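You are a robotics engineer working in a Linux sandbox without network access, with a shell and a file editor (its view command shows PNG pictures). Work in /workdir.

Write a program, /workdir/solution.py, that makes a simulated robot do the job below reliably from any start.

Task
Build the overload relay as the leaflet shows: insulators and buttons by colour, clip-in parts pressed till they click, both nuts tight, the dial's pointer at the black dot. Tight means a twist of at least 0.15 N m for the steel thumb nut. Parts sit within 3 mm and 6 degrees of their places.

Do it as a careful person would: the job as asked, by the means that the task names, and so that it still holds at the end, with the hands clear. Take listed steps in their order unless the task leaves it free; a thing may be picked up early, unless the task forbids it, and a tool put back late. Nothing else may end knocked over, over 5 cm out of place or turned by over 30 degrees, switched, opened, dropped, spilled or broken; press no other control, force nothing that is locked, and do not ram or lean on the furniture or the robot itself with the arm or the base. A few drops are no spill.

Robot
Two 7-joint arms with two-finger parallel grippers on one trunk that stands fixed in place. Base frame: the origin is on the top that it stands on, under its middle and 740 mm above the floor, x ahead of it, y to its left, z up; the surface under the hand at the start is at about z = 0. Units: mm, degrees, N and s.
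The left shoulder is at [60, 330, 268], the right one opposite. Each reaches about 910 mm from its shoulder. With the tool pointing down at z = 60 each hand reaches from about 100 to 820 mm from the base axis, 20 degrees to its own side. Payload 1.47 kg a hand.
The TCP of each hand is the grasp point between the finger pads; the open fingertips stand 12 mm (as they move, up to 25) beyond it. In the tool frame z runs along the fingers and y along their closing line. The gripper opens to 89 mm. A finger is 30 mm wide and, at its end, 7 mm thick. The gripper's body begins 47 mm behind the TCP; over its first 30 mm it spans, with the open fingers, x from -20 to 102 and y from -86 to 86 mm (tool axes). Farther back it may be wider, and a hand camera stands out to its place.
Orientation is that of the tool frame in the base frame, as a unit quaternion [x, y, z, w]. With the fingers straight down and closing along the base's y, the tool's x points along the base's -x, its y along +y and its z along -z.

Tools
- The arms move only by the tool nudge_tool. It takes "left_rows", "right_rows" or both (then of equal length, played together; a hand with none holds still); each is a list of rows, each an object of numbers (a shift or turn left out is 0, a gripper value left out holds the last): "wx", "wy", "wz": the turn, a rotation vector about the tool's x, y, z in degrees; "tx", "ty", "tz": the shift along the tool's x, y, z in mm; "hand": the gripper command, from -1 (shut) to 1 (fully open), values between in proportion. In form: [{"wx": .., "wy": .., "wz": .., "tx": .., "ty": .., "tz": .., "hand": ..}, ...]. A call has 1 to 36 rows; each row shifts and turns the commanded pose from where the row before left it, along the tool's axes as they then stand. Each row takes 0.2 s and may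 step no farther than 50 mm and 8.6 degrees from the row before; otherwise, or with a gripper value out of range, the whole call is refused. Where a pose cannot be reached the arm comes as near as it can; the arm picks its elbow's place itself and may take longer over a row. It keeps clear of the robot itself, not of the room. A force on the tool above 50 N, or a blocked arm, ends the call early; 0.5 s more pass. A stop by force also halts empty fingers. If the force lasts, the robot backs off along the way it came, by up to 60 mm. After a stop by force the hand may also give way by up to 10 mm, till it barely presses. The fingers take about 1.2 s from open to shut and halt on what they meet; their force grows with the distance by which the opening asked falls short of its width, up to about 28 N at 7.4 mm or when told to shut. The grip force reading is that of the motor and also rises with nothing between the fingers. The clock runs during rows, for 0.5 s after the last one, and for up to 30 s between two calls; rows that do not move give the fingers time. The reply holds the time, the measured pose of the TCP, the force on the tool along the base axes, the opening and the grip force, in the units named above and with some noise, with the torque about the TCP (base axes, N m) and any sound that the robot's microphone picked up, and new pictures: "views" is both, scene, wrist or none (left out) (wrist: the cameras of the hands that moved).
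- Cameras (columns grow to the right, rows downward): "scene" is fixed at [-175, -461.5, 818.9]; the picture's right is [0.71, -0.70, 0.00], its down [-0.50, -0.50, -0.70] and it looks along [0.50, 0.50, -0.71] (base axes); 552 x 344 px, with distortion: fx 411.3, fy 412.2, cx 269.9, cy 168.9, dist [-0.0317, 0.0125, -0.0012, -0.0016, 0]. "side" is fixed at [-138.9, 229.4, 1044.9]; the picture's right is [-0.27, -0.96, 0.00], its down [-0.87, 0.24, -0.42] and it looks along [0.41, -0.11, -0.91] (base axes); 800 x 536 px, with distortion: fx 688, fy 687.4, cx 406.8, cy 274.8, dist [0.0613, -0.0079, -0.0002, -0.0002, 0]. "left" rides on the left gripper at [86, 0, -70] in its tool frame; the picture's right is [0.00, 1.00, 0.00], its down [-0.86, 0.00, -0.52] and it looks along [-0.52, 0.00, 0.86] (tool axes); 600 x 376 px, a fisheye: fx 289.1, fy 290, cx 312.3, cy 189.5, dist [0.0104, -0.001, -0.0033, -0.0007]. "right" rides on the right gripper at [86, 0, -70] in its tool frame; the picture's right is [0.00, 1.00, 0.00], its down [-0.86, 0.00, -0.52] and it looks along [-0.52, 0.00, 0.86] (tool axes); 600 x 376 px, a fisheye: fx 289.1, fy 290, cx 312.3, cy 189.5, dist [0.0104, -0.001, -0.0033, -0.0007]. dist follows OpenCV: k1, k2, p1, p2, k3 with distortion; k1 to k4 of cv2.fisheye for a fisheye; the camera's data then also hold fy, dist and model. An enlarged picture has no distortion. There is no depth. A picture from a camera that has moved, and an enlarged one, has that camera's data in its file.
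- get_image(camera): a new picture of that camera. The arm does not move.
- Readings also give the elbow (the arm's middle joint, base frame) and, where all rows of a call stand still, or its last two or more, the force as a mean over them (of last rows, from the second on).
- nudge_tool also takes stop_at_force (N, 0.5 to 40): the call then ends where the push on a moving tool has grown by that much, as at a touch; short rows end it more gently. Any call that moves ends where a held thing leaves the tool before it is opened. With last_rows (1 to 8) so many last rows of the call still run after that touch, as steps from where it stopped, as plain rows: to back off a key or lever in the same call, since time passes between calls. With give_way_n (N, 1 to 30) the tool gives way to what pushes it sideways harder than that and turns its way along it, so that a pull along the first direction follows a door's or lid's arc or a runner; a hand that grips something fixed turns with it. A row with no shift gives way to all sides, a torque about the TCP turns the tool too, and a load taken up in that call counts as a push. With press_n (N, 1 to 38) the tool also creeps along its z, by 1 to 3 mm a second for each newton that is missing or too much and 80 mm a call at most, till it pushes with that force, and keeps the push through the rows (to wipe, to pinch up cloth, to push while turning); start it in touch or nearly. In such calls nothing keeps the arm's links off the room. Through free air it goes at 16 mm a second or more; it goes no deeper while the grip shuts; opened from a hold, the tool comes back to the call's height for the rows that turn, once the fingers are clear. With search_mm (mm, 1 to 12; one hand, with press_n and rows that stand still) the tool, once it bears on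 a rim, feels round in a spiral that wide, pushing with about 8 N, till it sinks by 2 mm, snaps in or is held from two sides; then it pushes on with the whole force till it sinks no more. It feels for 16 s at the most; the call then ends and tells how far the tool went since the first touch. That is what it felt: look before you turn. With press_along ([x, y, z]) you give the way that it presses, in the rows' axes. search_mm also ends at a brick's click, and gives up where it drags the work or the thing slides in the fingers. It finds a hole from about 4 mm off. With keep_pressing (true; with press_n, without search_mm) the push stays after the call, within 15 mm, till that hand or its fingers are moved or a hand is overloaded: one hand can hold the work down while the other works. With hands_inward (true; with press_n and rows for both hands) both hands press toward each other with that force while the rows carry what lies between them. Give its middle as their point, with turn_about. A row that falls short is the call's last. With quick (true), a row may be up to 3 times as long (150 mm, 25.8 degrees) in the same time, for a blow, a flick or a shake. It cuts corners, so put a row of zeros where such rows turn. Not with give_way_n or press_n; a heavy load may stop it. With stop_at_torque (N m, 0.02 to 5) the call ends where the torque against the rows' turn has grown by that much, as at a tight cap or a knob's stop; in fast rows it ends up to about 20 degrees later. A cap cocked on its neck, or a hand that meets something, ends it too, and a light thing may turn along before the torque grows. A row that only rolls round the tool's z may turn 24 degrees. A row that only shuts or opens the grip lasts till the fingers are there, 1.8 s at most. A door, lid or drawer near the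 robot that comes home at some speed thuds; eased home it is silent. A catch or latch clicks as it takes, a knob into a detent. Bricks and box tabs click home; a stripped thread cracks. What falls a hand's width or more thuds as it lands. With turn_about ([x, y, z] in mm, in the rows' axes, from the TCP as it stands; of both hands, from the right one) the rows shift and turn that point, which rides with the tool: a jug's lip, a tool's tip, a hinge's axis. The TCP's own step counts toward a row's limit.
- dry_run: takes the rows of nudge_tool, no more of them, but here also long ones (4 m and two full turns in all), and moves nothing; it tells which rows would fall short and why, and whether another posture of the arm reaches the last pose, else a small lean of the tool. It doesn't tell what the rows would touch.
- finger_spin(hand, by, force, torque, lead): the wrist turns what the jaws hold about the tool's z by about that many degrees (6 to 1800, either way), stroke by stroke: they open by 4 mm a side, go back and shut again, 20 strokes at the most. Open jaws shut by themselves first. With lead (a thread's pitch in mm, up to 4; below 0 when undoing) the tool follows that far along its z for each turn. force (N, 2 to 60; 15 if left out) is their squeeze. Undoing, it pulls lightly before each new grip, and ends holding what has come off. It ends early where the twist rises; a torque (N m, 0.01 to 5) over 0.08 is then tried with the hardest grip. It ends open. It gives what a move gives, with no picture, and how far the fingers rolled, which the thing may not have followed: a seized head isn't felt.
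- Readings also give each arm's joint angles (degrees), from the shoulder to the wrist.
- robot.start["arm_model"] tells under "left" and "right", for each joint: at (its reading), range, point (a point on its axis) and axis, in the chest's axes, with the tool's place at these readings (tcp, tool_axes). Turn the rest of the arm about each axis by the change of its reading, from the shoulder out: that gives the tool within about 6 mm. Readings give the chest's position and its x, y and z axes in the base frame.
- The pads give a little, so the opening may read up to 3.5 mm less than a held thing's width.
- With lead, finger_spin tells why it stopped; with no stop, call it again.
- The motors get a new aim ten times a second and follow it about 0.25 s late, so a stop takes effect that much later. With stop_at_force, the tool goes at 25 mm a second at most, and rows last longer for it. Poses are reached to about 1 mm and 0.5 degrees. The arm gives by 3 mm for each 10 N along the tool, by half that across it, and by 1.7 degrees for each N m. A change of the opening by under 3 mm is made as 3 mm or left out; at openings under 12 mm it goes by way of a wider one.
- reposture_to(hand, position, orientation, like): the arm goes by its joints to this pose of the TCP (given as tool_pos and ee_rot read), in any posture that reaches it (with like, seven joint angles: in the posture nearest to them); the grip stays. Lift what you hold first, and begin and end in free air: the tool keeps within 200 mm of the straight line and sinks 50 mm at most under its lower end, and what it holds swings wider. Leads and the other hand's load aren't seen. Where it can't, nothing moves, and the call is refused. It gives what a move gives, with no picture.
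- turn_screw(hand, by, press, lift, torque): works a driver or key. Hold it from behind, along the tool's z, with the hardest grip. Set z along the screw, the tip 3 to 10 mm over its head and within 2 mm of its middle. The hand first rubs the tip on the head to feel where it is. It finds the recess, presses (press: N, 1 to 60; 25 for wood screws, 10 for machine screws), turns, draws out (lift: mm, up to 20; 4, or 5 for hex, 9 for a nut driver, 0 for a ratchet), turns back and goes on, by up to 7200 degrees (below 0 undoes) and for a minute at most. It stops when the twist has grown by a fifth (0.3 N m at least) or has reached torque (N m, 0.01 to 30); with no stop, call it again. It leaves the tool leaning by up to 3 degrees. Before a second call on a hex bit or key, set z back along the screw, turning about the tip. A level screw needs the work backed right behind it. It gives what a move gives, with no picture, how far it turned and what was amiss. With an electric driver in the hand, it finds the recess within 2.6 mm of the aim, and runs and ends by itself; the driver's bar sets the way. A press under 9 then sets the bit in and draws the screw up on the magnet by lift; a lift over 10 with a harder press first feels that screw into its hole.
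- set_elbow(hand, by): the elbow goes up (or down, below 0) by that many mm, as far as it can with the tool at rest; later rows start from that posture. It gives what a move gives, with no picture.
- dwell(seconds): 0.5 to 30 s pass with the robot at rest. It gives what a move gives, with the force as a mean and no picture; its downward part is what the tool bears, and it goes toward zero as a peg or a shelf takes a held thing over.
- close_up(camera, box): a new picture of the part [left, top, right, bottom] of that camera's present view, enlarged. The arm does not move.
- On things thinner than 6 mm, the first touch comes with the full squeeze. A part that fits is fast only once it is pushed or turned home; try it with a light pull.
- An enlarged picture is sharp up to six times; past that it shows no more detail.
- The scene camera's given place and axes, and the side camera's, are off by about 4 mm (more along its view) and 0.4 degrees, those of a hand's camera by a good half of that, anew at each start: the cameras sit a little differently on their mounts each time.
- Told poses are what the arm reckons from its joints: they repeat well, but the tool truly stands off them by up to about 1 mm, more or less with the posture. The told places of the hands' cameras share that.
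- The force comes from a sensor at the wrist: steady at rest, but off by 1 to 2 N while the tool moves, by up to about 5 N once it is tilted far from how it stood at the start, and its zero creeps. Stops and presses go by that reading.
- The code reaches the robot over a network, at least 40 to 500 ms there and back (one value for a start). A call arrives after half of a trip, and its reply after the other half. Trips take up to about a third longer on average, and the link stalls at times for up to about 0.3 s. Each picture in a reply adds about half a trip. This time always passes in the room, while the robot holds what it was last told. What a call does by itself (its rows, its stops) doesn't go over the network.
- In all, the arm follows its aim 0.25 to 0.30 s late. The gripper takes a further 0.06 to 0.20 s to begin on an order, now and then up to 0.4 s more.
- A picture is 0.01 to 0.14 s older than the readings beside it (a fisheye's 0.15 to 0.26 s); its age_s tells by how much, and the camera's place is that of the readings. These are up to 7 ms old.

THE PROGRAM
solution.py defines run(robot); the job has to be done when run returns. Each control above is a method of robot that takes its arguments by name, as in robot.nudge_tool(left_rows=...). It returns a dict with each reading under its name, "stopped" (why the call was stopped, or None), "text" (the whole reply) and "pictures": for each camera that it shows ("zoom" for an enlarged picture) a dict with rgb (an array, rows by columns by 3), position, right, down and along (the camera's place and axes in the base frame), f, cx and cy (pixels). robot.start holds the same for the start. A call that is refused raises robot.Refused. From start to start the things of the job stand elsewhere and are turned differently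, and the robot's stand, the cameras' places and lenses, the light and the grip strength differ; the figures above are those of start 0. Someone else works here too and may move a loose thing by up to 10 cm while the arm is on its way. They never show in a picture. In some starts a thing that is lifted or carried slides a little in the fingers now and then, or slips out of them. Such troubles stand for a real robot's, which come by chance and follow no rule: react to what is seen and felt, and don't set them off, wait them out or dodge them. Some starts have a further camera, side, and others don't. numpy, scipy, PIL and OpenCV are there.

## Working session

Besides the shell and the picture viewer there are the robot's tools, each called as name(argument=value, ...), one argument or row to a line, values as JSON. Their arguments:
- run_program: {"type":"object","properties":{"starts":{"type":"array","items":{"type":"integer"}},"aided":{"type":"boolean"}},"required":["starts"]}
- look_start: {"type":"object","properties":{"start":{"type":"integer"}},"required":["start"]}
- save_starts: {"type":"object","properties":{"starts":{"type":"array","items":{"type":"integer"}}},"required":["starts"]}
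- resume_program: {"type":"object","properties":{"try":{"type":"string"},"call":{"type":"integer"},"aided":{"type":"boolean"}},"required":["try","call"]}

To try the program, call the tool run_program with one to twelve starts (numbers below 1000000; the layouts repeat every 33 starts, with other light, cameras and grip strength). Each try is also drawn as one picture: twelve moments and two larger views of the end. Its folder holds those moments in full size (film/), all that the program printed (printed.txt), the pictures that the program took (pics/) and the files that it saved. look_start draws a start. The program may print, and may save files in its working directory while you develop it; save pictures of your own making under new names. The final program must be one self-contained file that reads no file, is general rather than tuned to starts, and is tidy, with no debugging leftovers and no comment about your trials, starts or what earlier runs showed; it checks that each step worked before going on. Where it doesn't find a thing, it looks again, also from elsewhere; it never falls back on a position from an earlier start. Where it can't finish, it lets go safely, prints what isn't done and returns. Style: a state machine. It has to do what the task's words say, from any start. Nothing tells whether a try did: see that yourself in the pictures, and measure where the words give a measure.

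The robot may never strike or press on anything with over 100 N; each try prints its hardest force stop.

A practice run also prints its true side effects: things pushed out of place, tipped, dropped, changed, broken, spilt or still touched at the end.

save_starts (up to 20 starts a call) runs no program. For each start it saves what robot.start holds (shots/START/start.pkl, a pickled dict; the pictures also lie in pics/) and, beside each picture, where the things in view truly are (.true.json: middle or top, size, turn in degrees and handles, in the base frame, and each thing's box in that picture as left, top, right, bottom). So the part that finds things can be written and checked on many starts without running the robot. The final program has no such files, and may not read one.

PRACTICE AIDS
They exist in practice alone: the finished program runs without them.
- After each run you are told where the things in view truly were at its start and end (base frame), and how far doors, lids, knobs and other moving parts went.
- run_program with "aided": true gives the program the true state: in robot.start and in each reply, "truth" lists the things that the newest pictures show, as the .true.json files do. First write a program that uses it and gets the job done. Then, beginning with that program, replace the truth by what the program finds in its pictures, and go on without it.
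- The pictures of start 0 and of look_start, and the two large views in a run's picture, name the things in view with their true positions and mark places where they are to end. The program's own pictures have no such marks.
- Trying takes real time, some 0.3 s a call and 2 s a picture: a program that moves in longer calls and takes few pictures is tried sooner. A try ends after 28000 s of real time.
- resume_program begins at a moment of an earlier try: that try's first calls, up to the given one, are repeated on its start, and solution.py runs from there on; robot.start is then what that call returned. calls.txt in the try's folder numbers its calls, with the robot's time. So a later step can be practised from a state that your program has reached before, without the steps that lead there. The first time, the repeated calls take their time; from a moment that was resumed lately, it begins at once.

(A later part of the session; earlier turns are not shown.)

```bash
cd /workdir && cat src/s5_find.py src/s6_arm.py src/s7_plan.py
```

```text
# ---------------------------------------------------------------------------------------
# Finding the fixture and the leaflet, and calibrating the hand cameras
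# ---------------------------------------------------------------------------------------

CREAM = (1.03, 1.0, 0.87)
REDNESS = {"table": 70, "cream": 190, "black": 35, "grey": 125, "red": 150, "yellow": 165, "blue": 45}


class Ortho:
    """What a picture shows of a level square, as if seen from straight above."""

    def __init__(self, view, middle, half, cell):
        self.view, self.cell = view, cell
        count = 2 * int(half / cell) + 1
        self.origin = np.asarray(middle, float) - (count // 2 * cell, count // 2 * cell, 0)
        self.points = self.grid((0, 0), (count, count))
        pixels = view.project(self.points).astype(np.float32)
        blur = max(0.4 * cell * view.focal[0] / np.linalg.norm(middle - view.eye), 0.6)
        self.rgb = cv2.remap(cv2.GaussianBlur(view.rgb.astype(np.float32), (0, 0), blur), pixels, None, cv2.INTER_LINEAR)
        self.seen = view.inside(pixels, 1)

    def grid(self, low, high):
        rows, columns = np.mgrid[low[0]:high[0], low[1]:high[1]]
        return self.origin + self.cell * np.stack([rows, columns, 0 * rows], -1)

    def drawing(self, shape, pose, border=0):
        """Which solid of a shape each cell round it shows, and the first of these cells."""
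        rays = apply(pose, shape.corners) - self.view.eye
        shadow = self.view.eye + rays * (self.origin[2] - self.view.eye[2]) / rays[:, 2:]
        cells = (shadow - self.origin)[:, :2] / self.cell
        low, high = np.floor(cells.min(0)).astype(int) - border, np.ceil(cells.max(0)).astype(int) + border + 1
        back = inverse(pose)
        hit = shape.first_hit(apply(back, self.view.eye), apply(back, self.grid(low, high).reshape(-1, 3)))
        return hit.reshape(high - low), low

    def best_place(self, scores, low, pose):
        """The highest score of a drawing slid over the square, and the pose that goes with it."""
        cell = np.unravel_index(scores.argmax(), scores.shape)
        return scores[cell], shift(*(cell - low) * self.cell) @ pose


def spot_fixture(view, guess, half, cell, turns):
    """Where round a guess the picture is most like the fixture, and how like it (0 to 1)."""
    ortho = Ortho(view, guess[:3, 3], half, cell)
    tone = np.sqrt(np.where(ortho.seen, ortho.rgb[..., 0], REDNESS["table"]))
    tones = np.sqrt(np.array([REDNESS[s.colour] for s in FIXTURE.solids] + [REDNESS["table"]], np.float32))
    found = []
    for angle in turns:
        pose = guess @ turn(z=angle)
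        hit, low = ortho.drawing(FIXTURE, pose, 2)
        near = cv2.dilate((hit >= 0).astype(np.float32), np.ones((5, 5)))
        drawn = cv2.GaussianBlur(tones[hit], (0, 0), 0.7)
        drawn = (drawn - np.average(drawn, weights=near)) * near
        total, squares, product = (cv2.matchTemplate(a, b, cv2.TM_CCORR)
                                   for a, b in ((tone, near), (tone ** 2, near), (tone, drawn)))
        scatter = np.sqrt(np.maximum(squares - total ** 2 / near.sum(), near.sum()))
        found.append(ortho.best_place(product / scatter / np.linalg.norm(drawn), low, pose))
    return max(found, key=lambda item: item[0])


def fit_pose(views, shape, pose, spread, reaches, blockers=()):
    """The pose at which a shape's edges lie on those of the pictures, and the share that do."""
    pivot = shift(*shape.centre)

    def moved(change):
        return pose @ pivot @ step(spread @ change) @ inverse(pivot)

    change = np.zeros(spread.shape[1])
    for reach in reaches:
        matches = [Match(view, shape, moved(change), blockers, reach) for view in views]
        change = robust_solve(lambda x: np.concatenate([m.misfit(moved(x)) for m in matches]), change, matches)
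    return moved(change), agreement(views, shape, moved(change), blockers)


def best_fit(views, shape, guesses, spread, blockers=()):
    """The best of the fits from several guesses; the first alone will do if it is beyond doubt."""
    fits = []
    for guess in guesses:
        fits += [fit_pose(views, shape, guess, spread, (reach, 1.2, 0.7, 0.4), blockers) for reach in (3, 1.5)]
        if max(share for _, share in fits[:2]) > 0.8:
            break
    best_fit.count = len(fits) // 2  #D
    return max(fits, key=lambda fit: fit[1] - apart(fit[0], guesses[0])[0] / 100)


def agreement(views, shape, pose, blockers=()):
    """The share of a shape's visible edge points at which the pictures do have an edge."""
    matches = [Match(view, shape, pose, blockers, 0.8) for view in views]
    hits = np.concatenate([m.trust * (np.abs(m.offsets) < max(0.3 * m.scale, 0.8)) for m in matches])
    return hits.sum() / max(len(hits), 12)


def level_spread(pose, sideways, upward, tilt, swivel):
    """How far a pose may be off, for a thing whose height and tilt are better known than the rest."""
    return np.kron(np.eye(2), pose[:3, :3].T) @ np.diag([sideways, sideways, upward, tilt, tilt, swivel])


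def locate_fixture(view, guess):
    """The fixture's pose in an enlarged picture of it, and the share of its edges that are there."""
    _, pose = spot_fixture(view, guess, 360, 3.0, np.arange(-4, 5, 2))
    pose, _ = fit_pose([view], FIXTURE, pose, level_spread(pose, 8, 8, 0.05, 3), (6, 5, 4, 3))
    return fit_pose([view], FIXTURE, pose, level_spread(pose, 8, 8, 0.5, 3), (2, 1.2, 0.8, 0.8))


def calibrate(views, poses):
    """A camera mount's error and the fixture's true pose, from where each picture puts it."""
    spread = np.array([3, 3, 4, 0.3, 0.3, 0.3, 20, 20, 20, 0.1, 0.1, 5])
    level = shift(*poses[0][:3, 3]) @ turn(z=heading(poses[0][:, 0]))

    def misfit(change):
        mount, move = np.split(spread * change, 2)
        errors = [inverse(level @ step(move)) @ view.corrected(mount) @ inverse(view.camera) @ pose
                  for view, pose in zip(views, poses)]
        return np.concatenate([change] + [np.r_[error[:3, 3] / 0.3, turn_of(error) / 0.06] for error in errors])

    mount, move = np.split(spread * least_squares(misfit, np.zeros(12), loss="soft_l1", f_scale=2).x, 2)
    return mount, level @ step(move)


def white_of(views, poses):
    """The colour that white has in a camera's pictures, from the fixture's cream plate."""
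    rim = [(u, v, 10) for u in (-82, 82) for v in range(-50, 51, 10)] + [(u, -69, 10) for u in range(-70, 71, 10)]
    pixels = [np.clip(view.project(apply(pose, rim)), 0, view.size - 1).astype(int) for view, pose in zip(views, poses)]
    colours = np.concatenate([view.rgb[at[:, 1], at[:, 0]] for view, at in zip(views, pixels)]) + 1.0
    return np.median(colours / colours[:, 1:2], 0) / CREAM


def find_leaflet(views, bench):
    """The pose of the leaflet's foot: where a sheet's rim is pale and what lies round it is not."""
    along = np.linspace(0.05, 0.95, 10)
    rim = np.array([(420 * s - 210, y, 0) for s in along for y in (0, 300)]
                   + [(x, 300 * s, 0) for s in along for x in (-210, 210)])
    outward = np.array([-Y, Y] * 10 + [-X, X] * 10)
    probes = apply(LEAFLET_LEAN, np.array([rim - 9 * outward, rim + 9 * outward]))
    feet = np.array([bench @ shift(u, v) @ turn(z=yaw) for u in range(-180, 181, 12)
                     for v in range(110, 271, 10) for yaw in np.arange(-17.5, 18, 2.5)])
    points = np.einsum("nij,abj->nabi", feet[:, :3, :3], probes) + feet[:, None, None, :3, 3]
    score = np.zeros(len(feet))
    for view in views:
        pale = np.log(cv2.GaussianBlur(view.rgb.min(2), (0, 0), 1.0) + 8.0)
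        pixels = view.project(points)
        columns, rows = np.moveaxis(np.clip(np.round(pixels), 0, view.size - 1).astype(int), -1, 0)
        contrast = pale[rows[:, 0], columns[:, 0]] - pale[rows[:, 1], columns[:, 1]]
        score += (np.clip(contrast / 0.4, -1, 1) * view.inside(pixels).all(1)).mean(1)
    return feet[score.argmax()], score.max() / len(views)


# ---------------------------------------------------------------------------------------
# The arms: kinematics and the balls that stand for their links
# ---------------------------------------------------------------------------------------

# Link, then centre and radius; of the right arm from its shoulder, with all joints at zero.
LINK_BALLS = np.array([
    (0, 0, 0, -215, 50), (0, 0, 0, -150, 48), (1, 0, 0, -88, 50), (1, 0, 0, -10, 54),
    (2, 0, 70, -5, 48), (2, 0, 85, 50, 38), (2, 0, 68, 108, 50), (2, 0, 5, 112, 52), (2, 3, 0, 185, 45),
    (3, 20, 0, 245, 44), (3, 52, 20, 293, 44),
    (4, 52, -25, 293, 46), (4, 55, -66, 297, 43), (4, 15, -80, 337, 36), (4, -27, -60, 377, 46),
    (4, -27, -5, 382, 48), (4, -24, 0, 440, 44),
    (5, -24, 0, 480, 42), (5, -25, -35, 530, 34), (5, -25, -72, 580, 30), (5, -25, -58, 636, 44),
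    (6, -25, 5, 638, 50), (6, -62, 0, 636, 48), (6, -100, 0, 632, 46), (6, -100, 0, 690, 44)], float)


class Arm:
    def __init__(self, hand, start):
        model = start["arm_model"][hand]
        chest = shift(*start["chest position"])
        chest[:3, :3] = np.array(start["chest axes"]).T
        self.low, self.high = np.array(model["range"], float).T
        self.points = apply(chest, model["point"])
        self.axes = unit(np.array(model["axis"]) @ chest[:3, :3].T)
        tool = shift(*model["tcp"])
        tool[:3, :3] = Rotation.from_matrix(np.array(model["tool_axes"]).T).as_matrix()
        to_zero = self.links(-np.array([model["at"]]))[0]
        self.tool_at_zero = to_zero[7] @ chest @ tool
        self.points = np.array([apply(t, p) for t, p in zip(to_zero, self.points)])
        self.axes = np.array([t[:3, :3] @ a for t, a in zip(to_zero, self.axes)])
        self.shoulder = self.points[0]
        self.ball_link = LINK_BALLS[:, 0].astype(int)
        self.ball_centre = self.shoulder + LINK_BALLS[:, 1:4] * (1, -1 if hand == "left" else 1, 1)

    def links(self, postures):
        """For rows of joint angles: how the base and each of the seven links have moved."""
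        angle = np.radians(postures)[..., None, None]
        skew = np.cross(np.eye(3), self.axes[:, None])
        joints = np.tile(np.eye(4), (len(postures), 8, 1, 1))
        joints[:, 1:, :3, :3] += np.sin(angle) * skew + (1 - np.cos(angle)) * (skew @ skew)
        joints[:, 1:, :3, 3] = self.points - (joints[:, 1:, :3, :3] @ self.points[..., None])[..., 0]
        for k in range(2, 8):
            joints[:, k] = joints[:, k - 1] @ joints[:, k]
        return joints

    def tools(self, postures):
        return self.links(postures)[:, 7] @ self.tool_at_zero

    def balls(self, postures):
        links = self.links(postures)[:, self.ball_link]
        centres = (links[..., :3, :3] @ self.ball_centre[..., None])[..., 0] + links[..., :3, 3]
        return np.concatenate([centres, np.broadcast_to(LINK_BALLS[:, 4:], (*centres.shape[:2], 1))], -1)

    def alike(self, first, second):
        return np.abs(self.balls(first[None]) - self.balls(second[None])).max() < 35

    def solve(self, goals, seeds, settle=0.0, rounds=40):
        """Postures for tool poses, and which of them reach; settle draws the elbow upright."""
        postures = np.array(seeds, float)
        for count in range(rounds):
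            links = self.links(postures)
            tools = links[:, 7] @ self.tool_at_zero
            offset = (goals[..., :3, 3] - tools[:, :3, 3]) / 300
            twist = Rotation.from_matrix(goals[..., :3, :3] @ tools[:, :3, :3].transpose(0, 2, 1)).as_rotvec()
            error = np.concatenate([offset, twist], 1)
            axes = (links[:, :7, :3, :3] @ self.axes[..., None])[..., 0]
            points = (links[:, :7, :3, :3] @ self.points[..., None])[..., 0] + links[:, :7, :3, 3]
            slope = np.concatenate([np.cross(axes, tools[:, None, :3, 3] - points) / 300, axes], 2).transpose(0, 2, 1)
            wish = np.zeros_like(postures)
            if settle and count < rounds - 6:
                wish[:, 2] = -settle * postures[:, 2]
                wish += 0.5 * (np.clip(postures, self.low + 20, self.high - 20) - postures)
                wish = np.radians(wish)
            rest = error[..., None] - slope @ wish[..., None]
            gram = slope @ slope.transpose(0, 2, 1) + (1e-4 + 0.02 * dots(error, error))[:, None, None] * np.eye(6)
            change = np.degrees(wish + (slope.transpose(0, 2, 1) @ np.linalg.solve(gram, rest))[..., 0])
            change *= np.minimum(1, 35 / np.maximum(np.abs(change).max(1, keepdims=True), 1e-9))
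            postures += change
            if settle:
                postures[:, ::2] = wrap(postures[:, ::2])
                postures[:, 1::2] = np.clip(postures, self.low + 2, self.high - 2)[:, 1::2]
        within = np.all((postures > self.low + 1) & (postures < self.high - 1), 1)
        return postures, within & (np.linalg.norm(error, axis=1) < 2e-3)


# ---------------------------------------------------------------------------------------
# The world as the robot knows it, and ways through it
# ---------------------------------------------------------------------------------------

TRAVEL_MARGIN, TRAVEL_FLOOR = 14.0, 30.0
LENS = np.array([86.0, 0.0, -70.0])
DRAWN_IN, HELD_UP = np.array([0.0, -52, 0, 136, 0, 96, 0]), np.array([0.0, 6, 0, 112, 0, 95, 0])


class Trouble(Exception):
    """A step did not work out."""


class OutOfReach(Trouble):
    """No posture or way was found for a step; nothing has moved."""


class World:
    def __init__(self, arms):
        self.bench = None
        feet = [shift(*arm.shoulder[:2]) for arm in arms.values()]
        self.robot_plates = [(ARM_PLATE, foot) for foot in feet]
        self.robot_posts = [(MAST_FOOT, np.eye(4)), (MAST, MAST_AT)] + [(ARM_FOOT, foot) for foot in feet]
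        self.keep_out = np.array([(*foot[:2, 3], z, radius) for foot in feet for z, radius in ((65, 84), (150, 68), (258, 83))])
        self.stands, self.leaflet, self.things = [], [], []

    def plates(self):
        return self.stands + self.robot_plates

    def fittings(self):
        return self.plates() + self.robot_posts + self.leaflet

    def bodies(self, but=None):
        return self.fittings() + [(thing.shape, thing.pose) for thing in self.things if thing is not but]

    def loose(self, kind=None):
        return [thing for thing in self.things if not thing.is_fitted and kind in (None, thing.kind)]

    def levels(self, point, radius):
        """The heights at which something may rest within a radius of a point."""
        levels = [self.bench[2, 3]]
        for shape, pose in self.stands:
            plate = shape.solids[0]
            outside = np.max(np.abs(apply(inverse(pose), point)[:2]) - plate.half[:2])
            if outside < -radius:
                return np.array([pose[2, 3] + 2 * plate.half[2]])
            if outside < radius:
                levels.append(pose[2, 3] + 2 * plate.half[2])
        return np.array(levels)

    def clearance(self, balls, but=None, floor=0.0):
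        """How far each group of balls is from all that stands still, and from a floor over the table."""
        centres, radii = balls[..., :3], balls[..., 3]
        free = centres[..., 2] - radii
        if self.bench is not None:
            local = apply(inverse(self.bench), centres)
            neighbours = np.maximum(TABLE_HIGH[0] + 40 - np.abs(local[..., 0]), local[..., 2] - 320)
            free = np.min([local[..., 2] - floor, TABLE_HIGH[1] - local[..., 1], neighbours], 0) - radii
        for shape, pose in self.bodies(but):
            offset = centres - apply(pose, shape.centre)
            near = dots(offset, offset) < (shape.reach + radii + 50) ** 2
            if near.any():
                distance = shape.distance(apply(inverse(pose), centres[near])) - radii[near]
                free[near] = np.minimum(free[near], distance - shape.leeway)
        return np.minimum((free - 0.12 * (radii - 3)).min(-1), 50)


def carry_balls(poses, balls):
    """The balls of the tool frame, at each of several tool poses."""
    centres = np.einsum("nij,kj->nki", poses[:, :3, :3], balls[:, :3]) + poses[:, None, :3, 3]
    return np.concatenate([centres, np.broadcast_to(balls[:, 3:], (*centres.shape[:2], 1))], -1)


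def ball_gap(first, second):
    """The least gap between two groups of balls."""
    a, b = first[..., :3], second[..., :3]
    square = dots(a, a)[..., None] + dots(b, b)[..., None, :] - 2 * a @ np.swapaxes(b, -1, -2)
    return (np.sqrt(np.maximum(square, 0)) - first[..., 3, None] - second[..., None, :, 3]).min((-1, -2))


def swollen(balls):
    """The balls with more room round the large ones, which follow the robot's shape less closely."""
    return np.concatenate([balls[..., :3], 1.25 * balls[..., 3:] - 0.75], -1)


def behind_balls(eye, points, balls):
    rays, offsets = points - eye, balls[:, :3] - eye
    along = np.clip(rays @ offsets.T / dots(rays, rays)[:, None], 0, 1)
    square = dots(offsets, offsets) - 2 * along * (rays @ offsets.T) + along ** 2 * dots(rays, rays)[:, None]
    return (square < (balls[:, 3] + 8) ** 2).any(1)


def behind_bodies(eye, points, bodies):
    hidden = np.zeros(len(points), bool)
    for shape, pose in bodies:
        hidden |= shape.hides(apply(inverse(pose), eye), apply(inverse(pose), points), 0.7 + shape.leeway)
    return hidden


class Planner:
    """Postures and paths of one arm, with a given opening and load, while the other one rests."""

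    SEEDS = np.array([(0, 0, 0, 110, 0, 70, 0), (0, 10, 0, 100, 90, 80, 0), (0, 10, 0, 100, -90, 80, 0),
                      (0, 30, 0, 70, 0, 140, 0), (0, 10, 0, 130, 0, -20, 0), (0, 20, 0, 90, 160, -60, 0),
                      (0, 20, 0, 90, -160, -60, 0)], float)

    def __init__(self, arm, world, other_balls, load_balls, but=None):
        self.arm, self.world, self.other, self.load, self.but = arm, world, other_balls, load_balls, but

    def clearance(self, postures, floor=TRAVEL_FLOOR):
        links = self.arm.balls(postures)
        hand = carry_balls(self.arm.tools(postures), self.load)
        link = self.arm.ball_link
        moving = np.concatenate([links[:, link >= 2], hand], 1)
        over_shoulder = np.linalg.norm(links[:, link == 6][:, 0, :2] - self.arm.shoulder[:2], axis=1)
        return np.min([self.world.clearance(moving, self.but, floor), ball_gap(swollen(moving), swollen(self.other)),
                       ball_gap(hand, self.world.keep_out), ball_gap(hand, links[:, link <= 4]) - 8,
                       ball_gap(hand, links[:, link == 5]) + 5, over_shoulder - 75,
                       3 * (ball_gap(links[:, link >= 5], links[:, link <= 2]) - 28)], 0)

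    def strain(self, postures):
        """How awkward postures are: near joint limits, stretched, or with the elbow swung out."""
        room = np.minimum(postures - self.arm.low, self.arm.high - postures)
        return ((np.maximum(1 - room / 25, 0) ** 2).sum(-1) * 3 + np.maximum(1 - postures[..., 3] / 55, 0) * 4
                + np.abs(postures[..., 2]) / 90 + np.abs(postures[..., 4]) / 250
                + np.maximum(1 - np.abs(postures[..., 5]) / 25, 0))

    def blindness(self, posture, points):
        """The share of some points that the hand's camera can't see in a posture."""
        eye = apply(self.arm.tools(posture[None])[0], LENS)
        balls = np.concatenate([self.arm.balls(posture[None])[0], self.other[self.other[:, 3] > 12]])
        return np.mean(behind_balls(eye, points, balls) | behind_bodies(eye, points, self.world.bodies(self.but)))

    def postures(self, goals):
        """Postures that reach tool poses, and the number of the pose that each one reaches."""
        which = np.repeat(np.arange(len(goals)), len(self.SEEDS))
        seeds = np.tile(self.SEEDS, (len(goals), 1))
        wrist = goals[which, :3, 3] - 240 * goals[which, :3, 2] - self.arm.shoulder
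        seeds[:, 0] = heading(wrist.T) * self.arm.axes[0, 2]
        tools = self.arm.tools(seeds)
        roll = np.arctan2(dots(tools[:, :3, 1], goals[which, :3, 0]), dots(tools[:, :3, 0], goals[which, :3, 0]))
        seeds[:, 6] = np.degrees(roll) * self.arm.axes[6, 2]
        postures, reached = self.arm.solve(goals[which], seeds, settle=0.3, rounds=30)
        _, distinct = np.unique(np.c_[which, np.round(postures / 20)][reached], axis=0, return_index=True)
        return postures[reached][distinct], which[reached][distinct]

    def approach(self, tracks, costs, margin=0.3):
        """The best of several straight tracks of tool poses, each from its innermost pose outward.

        Gives its number, its cost and the posture in free air, over its outer end, to enter it from.
        """
        tracks = np.asarray(tracks)
        hand = carry_balls(tracks.reshape(-1, 4, 4), self.load).reshape(len(tracks), -1, 4)
        clear = np.flatnonzero(np.minimum(self.world.clearance(hand, self.but), ball_gap(hand, self.world.keep_out)) > margin)
        if not len(clear):
            return None
        postures, which = self.postures(tracks[clear, 0])
        which = clear[which]
        cost = np.asarray(costs, float)[which]
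        worst = np.zeros(len(which))
        best = None
        stages = [(k, 0) for k in range(tracks.shape[1])] + [(-1, rise) for rise in range(25, 200, 25)]
        for count, (k, rise) in enumerate(stages):
            if not len(which):
                break
            moved, reached = self.arm.solve(shift(z=rise) @ tracks[which, k], postures, rounds=6)
            is_outside = count >= tracks.shape[1] - 1
            free = self.clearance(moved, TRAVEL_FLOOR * is_outside)
            worst = np.maximum(worst, self.strain(moved))
            keep = reached & (free > margin) & (np.abs(moved - postures).max(1) < 35)
            if is_outside:
                done = keep & (free > TRAVEL_MARGIN + 4)
                total = np.where(done, cost + worst + rise / 150, np.inf)
                if done.any() and (best is None or total.min() < best[1]):
                    best = which[total.argmin()], total.min(), moved[total.argmin()]
                keep &= ~done
            postures, which, cost, worst = moved[keep], which[keep], cost[keep], worst[keep]
        return best

    def way_out(self, posture):
        """The move of the tool, backward or upward, that brings it from a posture into free air."""
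        tool = self.arm.tools(posture[None])[0]
        ways = np.array([(tool @ shift(z=-way), shift(z=way) @ tool) for way in range(0, 161, 20)])
        postures, worst, best = np.array([posture] * 2), np.full(2, np.inf), (-np.inf, tool)
        for goals in ways:
            postures, reached = self.arm.solve(goals, postures, rounds=6)
            worst = np.minimum(worst, np.where(reached, self.clearance(postures, 0), -np.inf))
            for merit, goal in zip(np.minimum(self.clearance(postures), TRAVEL_MARGIN) + 10 * worst, goals):
                if merit > best[0] + 1:
                    best = merit, goal
        return inverse(tool) @ best[1]

    def is_free(self, start, end, margin):
        count = int(np.abs(end - start) @ (1, 1, 1, 1, 0.6, 0.6, 0.3) / 2.5) + 2
        postures = np.linspace(start, end, count + 1)[1:]
        return all(self.clearance(part).min() > margin for part in (postures[count // 2 % 6::6], postures))

    def path(self, start, end):
        """Postures from which straight moves of the joints lead to the end."""
        at_start, at_end = self.clearance(np.array([start, end]))
        if at_end < TRAVEL_MARGIN / 2:
            raise OutOfReach("there is no room for the arm")
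        margin = min(TRAVEL_MARGIN, at_start - 2, at_end - 2)
        if self.is_free(start, end, margin):
            return [end]
        trees = [[[start]], [[end]]]
        for posture in self.stopovers(np.array([start, end])):
            joined = []
            for tree in trees:
                for way in sorted(tree, key=lambda way: np.abs(way[-1] - posture).sum())[:3]:
                    if self.is_free(way[-1], posture, margin):
                        tree.append(way + [posture])
                        joined.append(tree[-1])
                        break
            if len(joined) == 2:
                return self.shortened(joined[0] + joined[1][-2::-1], margin)
        raise OutOfReach("no free way for the arm")

    def stopovers(self, ends):
        """Free postures to go by: the ends lifted, then the arm drawn in, then random ones."""
        rises = np.array([shift(z=rise) for rise in (30, 70, 130, 220)])
        goals = (rises[:, None] @ self.arm.tools(ends)).reshape(-1, 4, 4)
        lifted, reached = self.arm.solve(goals, np.tile(ends, (len(rises), 1)), rounds=12)
        random = np.random.default_rng(1)
        between_ends = ends[0] + random.uniform(size=(300, 7)) * (ends[1] - ends[0])
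        drawn_in = np.concatenate([ends, between_ends[:100]]) * (1, 0, 0, 0, 0, 0, 1) + DRAWN_IN
        drawn_in[2:] += random.normal(size=(100, 7)) * (25, 15, 0, 15, 10, 20, 50)
        anywhere = between_ends + random.normal(size=(300, 7)) * (30, 25, 10, 25, 25, 30, 30) - (0, 15, 0, 15, 0, 0, 0)
        postures = np.clip(np.concatenate([lifted[reached], drawn_in, anywhere]), self.arm.low + 3, self.arm.high - 3)
        return postures[self.clearance(postures) > TRAVEL_MARGIN + 4]

    def shortened(self, way, margin):
        kept, here = [], 0
        while here < len(way) - 1:
            here = next(k for k in range(len(way) - 1, here, -1)
                        if k == here + 1 or self.is_free(way[here], way[k], margin))
            kept.append(way[here])
        return kept


def looking_poses(target, distance, slants, sight=24.0):
    """Tool poses whose camera sees a point, from all round; sight is its angle off the tool's z."""
    lens = shift(z=-distance) @ turn(y=sight) @ shift(*-LENS)
    return np.array([shift(*target) @ turn(z=yaw) @ POINTING_DOWN @ turn(y=-slant) @ lens
                     for slant in slants for yaw in range(0, 360, 20)])
```

```bash
cd /workdir && cat src/s8_rig.py src/s9_sight.py
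```

```text
# ---------------------------------------------------------------------------------------
# The robot: readings, moves and pictures
# ---------------------------------------------------------------------------------------

WIDEST = 88.8


def other_hand(hand):
    return HANDS[hand == "left"]


def row_of(move):
    return dict(zip(("tx", "ty", "tz", "wx", "wy", "wz"), map(float, (*move[:3, 3], *turn_of(move)))))


def grip_row(gap):
    return {"hand": float(np.clip(2 * gap / WIDEST - 1, -1, 1))}


class Rig:
    def __init__(self, robot):
        self.robot, self.reading = robot, robot.start
        self.arms = {hand: Arm(hand, robot.start) for hand in HANDS}
        self.world = World(self.arms)
        self.lenses = {hand: View(robot.start["pictures"][hand], self.tool(hand)) for hand in HANDS}
        self.mounts = {hand: np.zeros(6) for hand in HANDS}
        self.whites = {hand: np.ones(3) for hand in HANDS}
        self.rests = {hand: self.posture(hand) for hand in HANDS}
        self.loads = dict.fromkeys(HANDS)
        self.is_still, self.has_clicked = True, False

    def tool(self, hand):
        pose = shift(*self.reading[f"{hand}_tool_pos"])
        pose[:3, :3] = Rotation.from_quat(self.reading[f"{hand}_ee_rot"]).as_matrix()
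        return pose

    def posture(self, hand):
        return np.array(self.reading[f"{hand}_joint angles"])

    def gap(self, hand):
        return self.reading[f"{hand}_finger_gap"]

    def force(self, hand):  #D
        return np.array(self.reading[f"{hand}_force"])  #D
#D
    def twist(self, hand):
        """The torque against a turn about the tool's z."""
        return -self.tool(hand)[:3, 2] @ self.reading[f"{hand}_torque"]

    def call(self, control, **arguments):
        try:
            self.reading = getattr(self.robot, control)(**arguments)
        except self.robot.Refused as refusal:
            raise OutOfReach(f"{control} was refused: {refusal}") from refusal
        self.is_still = control == "dwell"
        self.has_clicked |= any(sound in str(self.reading.get("heard")) for sound in ("snap", "click"))
        return self.reading

    def pause(self, seconds=0.5):
        self.call("dwell", seconds=seconds)

    def play(self, hand, rows, **options):
        """Plays rows; tells why they were stopped, if they were."""
        for first in range(0, len(rows), 36):
            if self.call("nudge_tool", **{f"{hand}_rows": rows[first:first + 36]}, **options)["stopped"]:
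                break
        return self.reading["stopped"]

    def rows_to(self, hand, goal, pace):
        here = self.tool(hand)
        distance, angle = apart(here, goal)
        poses = [between(here, goal, s) for s in np.linspace(0, 1, int(max(distance / pace, angle / 6)) + 2)]
        return [row_of(inverse(a) @ b) for a, b in zip(poses, poses[1:])]

    def move(self, hand, goal, pace, **options):
        """Moves the tool in a straight line; tells whether it met something.

        After a press the arm's aim lies deeper than the tool, so a second go may be needed.
        """
        for _ in range(2):
            if self.play(hand, self.rows_to(hand, goal, pace), **options):
                return True
            if max(apart(self.tool(hand), goal)) < 3:
                return False
        raise Trouble(f"the {hand} hand fell short")

    def glide(self, hand, goal, pace=20.0):
        if self.move(hand, goal, pace):
            raise Trouble(f"the {hand} hand was stopped on its way")

    def touch(self, hand, goal, force=6.0):
        return self.move(hand, goal, 3.0, stop_at_force=force)

    def feel_way(self, hand, goal):
        """Goes slowly where nothing should be in the way."""
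        if self.touch(hand, goal) and apart(self.tool(hand), goal)[0] > 2.5:
            raise Trouble(f"the {hand} hand met something on its way")

    def grip(self, hand, gap):
        self.play(hand, [grip_row(gap)])

    def balls(self, hand, posture):
        arm = self.arms[hand]
        return np.concatenate([arm.balls(posture[None])[0],
                               carry_balls(arm.tools(posture[None]), hand_balls(self.gap(hand)))[0]])

    def planner(self, hand, gap=None, load=None, but=None, beside=None):
        """load: a shape and its pose in the tool frame; but: a thing that is no obstacle;
        beside: the postures of the other arm, if it is not to rest."""
        other = other_hand(hand)
        balls = hand_balls(self.gap(hand) if gap is None else gap)
        if load is not None:
            balls = np.concatenate([balls, carry_balls(load[1][None], load[0].balls())[0]])
        other_balls = np.concatenate([self.balls(other, posture) for posture in beside or [self.rests[other]]])
        return Planner(self.arms[hand], self.world, other_balls, balls, but)

    def make_room(self, point):
        """Chooses how each arm rests: swivelled outward, clear of the other arm reaching for a point."""
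        swivels = np.arange(-170, 61, 5)
        postures = np.concatenate([shape + np.outer(swivels, np.eye(7)[0]) for shape in (DRAWN_IN, HELD_UP)])
        for hand, arm in self.arms.items():
            elbow = (0.7 * self.arms[other_hand(hand)].shoulder + 0.3 * point)[:2]
            reaching = np.concatenate([np.linspace((*point[:2], 120, 0), (*point[:2], 400, 0), 6),
                                       np.linspace((*point[:2], 300, 0), (*elbow, 480, 20), 10)])
            free = Planner(arm, self.world, self.world.keep_out * (1, 1, 1, 0), hand_balls(WIDEST)).clearance(postures)
            room = ball_gap(arm.balls(postures)[:, arm.ball_link >= 2], reaching)
            costs = (20 * np.maximum(26 - free, 0) - 2 * np.minimum(room, 140) + 2 * np.maximum(postures[:, 0] + 40, 0)
                     + np.abs(postures[:, 0] + 65) / 10 + np.abs(postures - self.rests[hand]).max(1) / 12)
            self.rests[hand] = postures[costs.argmin()]

    def travel(self, hand, posture, opening=None):
        """Sends an arm to a posture, to stand there with an opening, and the other arm to rest."""
        other = other_hand(hand)
        going, resting = (hand, posture, opening), (other, self.rests[other], None)
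        for order in ((resting, going), (going, resting), ((hand, self.rests[hand], None), resting, going)):
            with contextlib.suppress(OutOfReach):
                for move in order:
                    self.swing_open(*move)
                return
        raise OutOfReach(f"there is no free way for the {hand} arm")

    def swing_open(self, hand, posture, opening):
        if opening is not None and opening < self.gap(hand) - 1:
            self.withdraw(hand)
            self.grip(hand, opening)
        self.swing(hand, posture)
        if opening is not None and opening > self.gap(hand) + 1:
            self.grip(hand, opening)

    def present_planner(self, hand):
        return self.planner(hand, load=self.loads[hand], beside=[self.posture(other_hand(hand))])

    def withdraw(self, hand):
        move = self.present_planner(hand).way_out(self.posture(hand))
        if np.linalg.norm(move[:3, 3]) > 1:
            self.glide(hand, self.tool(hand) @ move, 10)

    def swing(self, hand, goal):
        arm = self.arms[hand]
        for _ in range(3):
            distance, angle = apart(*arm.tools(np.array([self.posture(hand), goal])))
            if distance < 3 and angle < 1.5 and arm.alike(self.posture(hand), goal):
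                return
            self.withdraw(hand)
            way = [self.posture(hand)] + self.present_planner(hand).path(self.posture(hand), goal)
            if all(self.follow(hand, *leg) for leg in zip(way, way[1:])):
                return
        raise Trouble(f"the {hand} arm did not get where it was sent")

    def follow(self, hand, start, end):
        """Moves by the joints, in stretches as long as the robot takes; tells if it kept to the line."""
        line = np.linspace(start, end, int(np.abs(end - start).max() / 15) + 2)
        while len(line) > 1:
            reached = next((k for k in range(len(line) - 1, 0, -1) if self.reposture(hand, line[0], line[k])), None)
            if reached is None:
                raise OutOfReach(f"the {hand} arm refuses its way")
            line = line[reached:]
            if not self.arms[hand].alike(self.posture(hand), line[0]):
                return False
        return True

    def reposture(self, hand, start, end):
        """Tries one stretch, if the tool neither strays on it nor has the wrist flip in one go."""
        tools = self.arms[hand].tools(np.linspace(start, end, 13))
        places = tools[:, :3, 3]
        bow = np.linalg.norm(places - np.linspace(places[0], places[-1], 13), axis=1).max()
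        if bow > 110 or places[:, 2].min() < min(places[0, 2], places[-1, 2]) - 25 or abs(end[4] - start[4]) > 60:
            return False
        try:
            self.call("reposture_to", hand=hand, position=places[-1].tolist(), like=end.tolist(),
                      orientation=Rotation.from_matrix(tools[-1, :3, :3]).as_quat().tolist())
        except OutOfReach:
            return False
        if self.reading["stopped"]:
            raise Trouble(f"the {hand} arm was stopped on its way")
        return True

    def snap(self, hand, target=None, width=None):
        """An enlarged picture of a hand's camera: about that many mm round a point, or all that it sees."""
        if not self.is_still:
            self.pause()
        lens, tool = self.lenses[hand], self.tool(hand)
        corners = [0, 0, *lens.size]
        if target is not None:
            camera = tool @ inverse(lens.tool) @ lens.corrected(self.mounts[hand])
            half = np.clip(lens.focal[0] * np.arctan(width / 2 / np.linalg.norm(target - camera[:3, 3])), 30, 180)
            middle = np.clip(lens.project(target, camera), half, lens.size - half)
            corners = [*(middle - half), *(middle + half)]
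        picture = self.robot.close_up(camera=hand, box=np.round(corners).astype(int).tolist())["pictures"]["zoom"]
        view = View(picture, tool, self.mounts[hand])
        view.white = self.whites[hand]
        view.hands = in_sight(view, [(hand_shape(self.gap(side)), self.tool(side)) for side in HANDS])
        view.arm_balls = np.concatenate([self.arms[side].balls(self.posture(side)[None])[0] for side in HANDS])
        return view

    def outlooks(self, planners, poses, costs, points):
        """Gives hands and postures that see some points from one of the tool poses, the best first."""
        options = set()
        for hand, planner in planners.items():
            postures, which = planner.postures(poses)
            if len(which):
                totals = costs[which] + planner.strain(postures) + np.abs(postures - self.posture(hand)).max(1) / 200
                free = planner.clearance(postures) > TRAVEL_MARGIN + 8
                options |= {(cost, False, hand, tuple(posture)) for cost, posture in zip(totals[free], postures[free])}
        while options:
            cost, is_rated, hand, posture = best = min(options)
            options.remove(best)
            if is_rated:
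                yield hand, np.array(posture)
                options = {option for option in options if option[2] != hand or abs(option[3][0] - posture[0]) > 12}
            else:
                options.add((cost + 8 * planners[hand].blindness(np.array(posture), points), True, hand, posture))

    def look_from(self, planners, poses, costs, points, send):
        """Sends a hand to the best outlook to which there is a way; tells which hand."""
        for hand, posture in itertools.islice(self.outlooks(planners, poses, costs, np.array(points)), 4):
            with contextlib.suppress(OutOfReach):
                send(hand, posture, WIDEST)
                return hand
        raise OutOfReach("no hand can look from there")


# ---------------------------------------------------------------------------------------
# Finding loose parts: edges that nothing known explains are matched with the parts' outlines
# ---------------------------------------------------------------------------------------

COARSE = 4
BEARINGS = 12
FAIR_MERIT, GOOD_MERIT = 0.5, 0.7


def tints(rgb, white):
    """For each colour name: which pixels could be of it."""
    red, green, blue = np.moveaxis(np.log((rgb + 4.0) / white), -1, 0)
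    warm, cold = red - green, blue - green
    plain = (np.abs(warm) < 0.16) & (np.abs(cold + 0.04) < 0.18)
    golden = (cold < -0.35) & (warm < 0.4)
    return {"red": (warm > 0.5) & (warm + cold > 0.3), "rust": warm > 0.4,
            "copper": (warm > 0.12) & (cold < -0.12), "blue": (cold > 0.3) & (warm < -0.2),
            "yellow": golden, "brass": golden, "white": plain, "grey": plain}


def disc(radius):
    return cv2.getStructuringElement(cv2.MORPH_ELLIPSE, (2 * int(np.ceil(radius)) + 1,) * 2)


def edges_of(image, least):
    """The pixels on edges, and twice the angle of the edges' normals."""
    across, down = (cv2.Sobel(image, cv2.CV_32F, *order, scale=125) for order in ((1, 0), (0, 1)))
    least = max(least, 3.0 * float(np.median(np.hypot(across, down)[::4, ::4].max(2))))
    edges = cv2.Canny(across.astype(np.int16), down.astype(np.int16), least, 2 * least, L2gradient=True) > 0
    return edges, np.arctan2(2 * dots(across, down), dots(across, across) - dots(down, down))


def in_front(view, bodies, point, radius):
    """Those bodies that may hide something within a radius of a point."""
    ray = point - view.eye
    offsets = np.array([apply(pose, shape.centre) for shape, pose in bodies]) - view.eye
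    aside = np.linalg.norm(offsets - np.clip(offsets @ ray / (ray @ ray), 0, 1)[:, None] * ray, axis=1)
    return [body for body, distance in zip(bodies, aside) if distance < body[0].reach + radius]


def in_sight(view, bodies):
    """Those bodies that may show in a picture."""
    corners = view.rays(np.array([(0, 0), (1, 0), (1, 1), (0, 1)]) * view.size)
    inward = unit(np.cross(corners, np.roll(corners, -1, 0)))
    return [(shape, pose) for shape, pose in bodies
            if np.all(inward @ (apply(pose, shape.centre) - view.eye) > -shape.reach)]


def colour_fit(view, shape, pose, blockers):
    """How well a picture has a shape's colours where they belong, and the share of it that is in sight."""
    corners = view.project(apply(pose, shape.corners))
    pixels = np.stack(np.meshgrid(*np.linspace(corners.min(0), corners.max(0), 56).T), -1).reshape(-1, 2)
    points = view.eye + unit(view.rays(pixels)) * np.linalg.norm(apply(pose, shape.centre) - view.eye)
    hit = shape.first_hit(apply(inverse(pose), view.eye), apply(inverse(pose), points))
    seen = (hit >= 0) & view.inside(pixels)
    seen[seen] = ~view.hidden(points[seen], blockers)
    if seen.sum() < 20:
        return 0.0, 0.0
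    names = np.array([s.colour for s in shape.solids])[hit[seen]]
    columns, rows = np.round(pixels[seen]).astype(int).T
    rgb = view.tone[rows, columns] ** 2 - 12
    fitting = dict(tints(rgb, view.white), black=rgb.max(1) < 0.65 * np.percentile(rgb.max(1), 70))
    shares = [fits[names == name].mean() for name, fits in fitting.items() if np.sum(names == name) > 8]
    return np.prod(shares) ** (1 / max(len(shares), 1)), seen.sum() / np.sum(hit >= 0)


class Patch:
    """A group of edges that nothing known explains."""

    def __init__(self, search, mask):
        pixels = np.argwhere(mask & search.unexplained)[:, ::-1]
        self.mask, self.middle, self.half = mask, (pixels.min(0) + pixels.max(0)) / 2, np.ptp(pixels, axis=0) / 2
        self.extent = 2 * np.linalg.norm(self.half) / search.scale
        self.spot = search.view.on_level(self.middle, search.height)
        self.is_line = min(cv2.minAreaRect(pixels.astype(np.float32))[1]) < 2 * search.scale


class Search:
    """The search of one picture for loose parts."""

    def __init__(self, view, world):
        self.view, self.world, self.height = view, world, world.bench[2, 3] + 10
        self.scale = view.scale_at(view.on_level(view.size / 2, self.height))
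        smooth = cv2.GaussianBlur(view.tone, (0, 0), 0.7)
        edges, bearing = edges_of(smooth, 70)
        self.nearness = np.array([
            cv2.distanceTransform(np.uint8(~(edges & (np.cos(bearing - 2 * np.pi * k / BEARINGS) > 0.72))), cv2.DIST_L2, 3)
            for k in range(BEARINGS)])
        self.tints = tints(smooth ** 2 - 12, view.white)
        without_shadows = smooth - 0.8 * smooth.mean(2, keepdims=True)
        self.unexplained = edges_of(without_shadows, 70)[0] & self.bare()

    def bare(self):
        """The pixels that should show the bare table, or the bare top of a plate."""
        view, bench = self.view, self.world.bench
        pixels = np.stack(np.meshgrid(*[np.arange(COARSE // 2, n, COARSE) for n in view.size]), -1)
        rays = view.rays(pixels.reshape(-1, 2))
        depth = (bench[2, 3] - view.eye[2]) / np.minimum(rays[:, 2], -1e-3)
        spots = apply(inverse(bench), view.eye + rays * depth[:, None])[:, :2]
        ground = np.all((spots > TABLE_LOW) & (spots < TABLE_HIGH), 1).astype(int)
        plates = [shape.solids[0] for shape, _ in self.world.plates()]
        for shape, pose in in_sight(view, self.world.bodies() + view.hands):
            eye, local = apply(inverse(pose), view.eye), rays @ pose[:3, :3]
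            for solid in shape.solids:
                entry = solid.entry(eye, local, -shape.leeway)
                nearer = entry < depth
                depth[nearer] = entry[nearer]
                on_top = eye[2] + local[nearer, 2] * entry[nearer] > solid.centre[2] + solid.half[2] - 0.1
                ground[nearer] = 2 * on_top * (solid in plates)
        ground[behind_balls(view.eye, view.eye + rays * depth[:, None], view.arm_balls)] = 0
        ground = ground.reshape(pixels.shape[:2])
        bare = sum(cv2.erode(np.uint8(ground == k), disc(2.5 * self.scale / COARSE)) for k in (1, 2))
        return cv2.resize(bare, tuple(view.size), interpolation=cv2.INTER_NEAREST) > 0

    def patches(self):
        """Gives patch after patch, the largest first, leaving out what is found meanwhile."""
        known = list(self.world.things)
        while self.unexplained.any():
            _, labels = cv2.connectedComponents(cv2.dilate(np.uint8(self.unexplained), disc(3 * self.scale)))
            sizes = np.bincount(labels[self.unexplained])
            if sizes.max() < 14 * self.scale:
                return
            patch = Patch(self, labels == sizes.argmax())
            if not patch.is_line:
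                yield patch
            covered = np.zeros(labels.shape, np.uint8)
            for thing in self.world.things:
                if thing not in known:
                    known.append(thing)
                    pixels = self.view.project(apply(thing.pose, thing.shape.point))
                    cv2.fillConvexPoly(covered, cv2.convexHull(np.int32(pixels)), 1)
            covered = cv2.dilate(covered, disc(3 * self.scale)) > 0
            explained = np.sum(covered & patch.mask & self.unexplained) > 5 * self.scale
            self.unexplained &= ~covered if explained else ~(covered | patch.mask)

    def explain(self, patch):
        """The part that accounts best for a patch, if any does."""
        guesses = []
        for kind in KINDS.values():
            if patch.extent > 0.55 * kind.shape.reach and np.sum(self.tints[kind.tint] & patch.mask) > 8 * self.scale ** 2:
                for level, attitudes in itertools.product(self.world.levels(patch.spot, patch.extent / 2 + 8), kind.attitudes):
                    tried = [self.slide(kind.shape, attitude, level, patch) for attitude in attitudes]
                    guesses += [(*guess, kind) for guess in sorted(tried, key=lambda guess: -guess[0])[:2]]
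        things = [examine(self.view, self.world, kind, pose)
                  for score, pose, kind in sorted(guesses, key=lambda guess: -guess[0])[:10] if score > 0.55]
        return max(filter(self.is_credible, things), key=lambda thing: thing.weight, default=None)

    def is_credible(self, thing):
        supported = np.any(np.abs(self.world.levels(thing.centre, 3) - thing.shape.lowest(thing.pose)) < 3)
        return thing.merit > FAIR_MERIT and supported and all(
            shape.distance(apply(inverse(pose), thing.centre)) > 0.5 for shape, pose in self.world.bodies())

    def slide(self, shape, attitude, level, patch):
        """How well a shape's outline meets the edges of a patch at best, and where."""
        view, scale = self.view, self.scale
        pose = shift(z=level - shape.lowest(attitude)) @ attitude
        centre = apply(pose, shape.centre)
        pose = shift(*(view.on_level(patch.middle, centre[2]) - centre)) @ pose
        _, _, pixels, normals = view.edges(shape, pose, most=150)
        stride = scale * (0.7 + shape.reach / 40)
        room = np.abs(patch.half - np.ptp(pixels, axis=0) / 2) + (0.3 * min(shape.reach, 40) + 2) * scale
        moves = np.stack(np.meshgrid(*[np.arange(-r, r + 1, stride) for r in room]), -1).reshape(-1, 2)
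        moves = np.round(moves + patch.middle - (pixels.min(0) + pixels.max(0)) / 2).astype(np.int32)
        columns, rows = np.clip(np.round(pixels).astype(np.int32)[:, None] + moves, 0, view.size - 1).T
        bearings = np.round(np.arctan2(normals[:, 1], normals[:, 0]) * BEARINGS / np.pi).astype(int) % BEARINGS
        scores = np.maximum(1 - self.nearness[bearings, rows, columns] / (2.2 * stride), 0).mean(1)
        move = view.on_level(patch.middle + moves[scores.argmax()], centre[2]) - view.on_level(patch.middle, centre[2])
        return (scores.max() - 0.2) * shape.reach ** 0.25, shift(*move) @ pose


def examine(view, world, kind, pose, but=None):
    """A part at rest near a pose, fitted to a picture, with a merit that tells how well it fits."""
    shape = kind.shape
    blockers = in_front(view, world.bodies(but), apply(pose, shape.centre), shape.reach + 5)
    fitted, share = fit_pose([view], shape, pose, level_spread(pose, 3, 0.4, 0.7, 8), (2.5, 1.5, 0.9, 0.6), blockers)
    colour, in_view = colour_fit(view, shape, fitted, blockers)
    examine.debug = share, colour, in_view  #D
    return Thing(kind, fitted, share * min(colour / 0.65, 1) * min(in_view / 0.7, 1))
```

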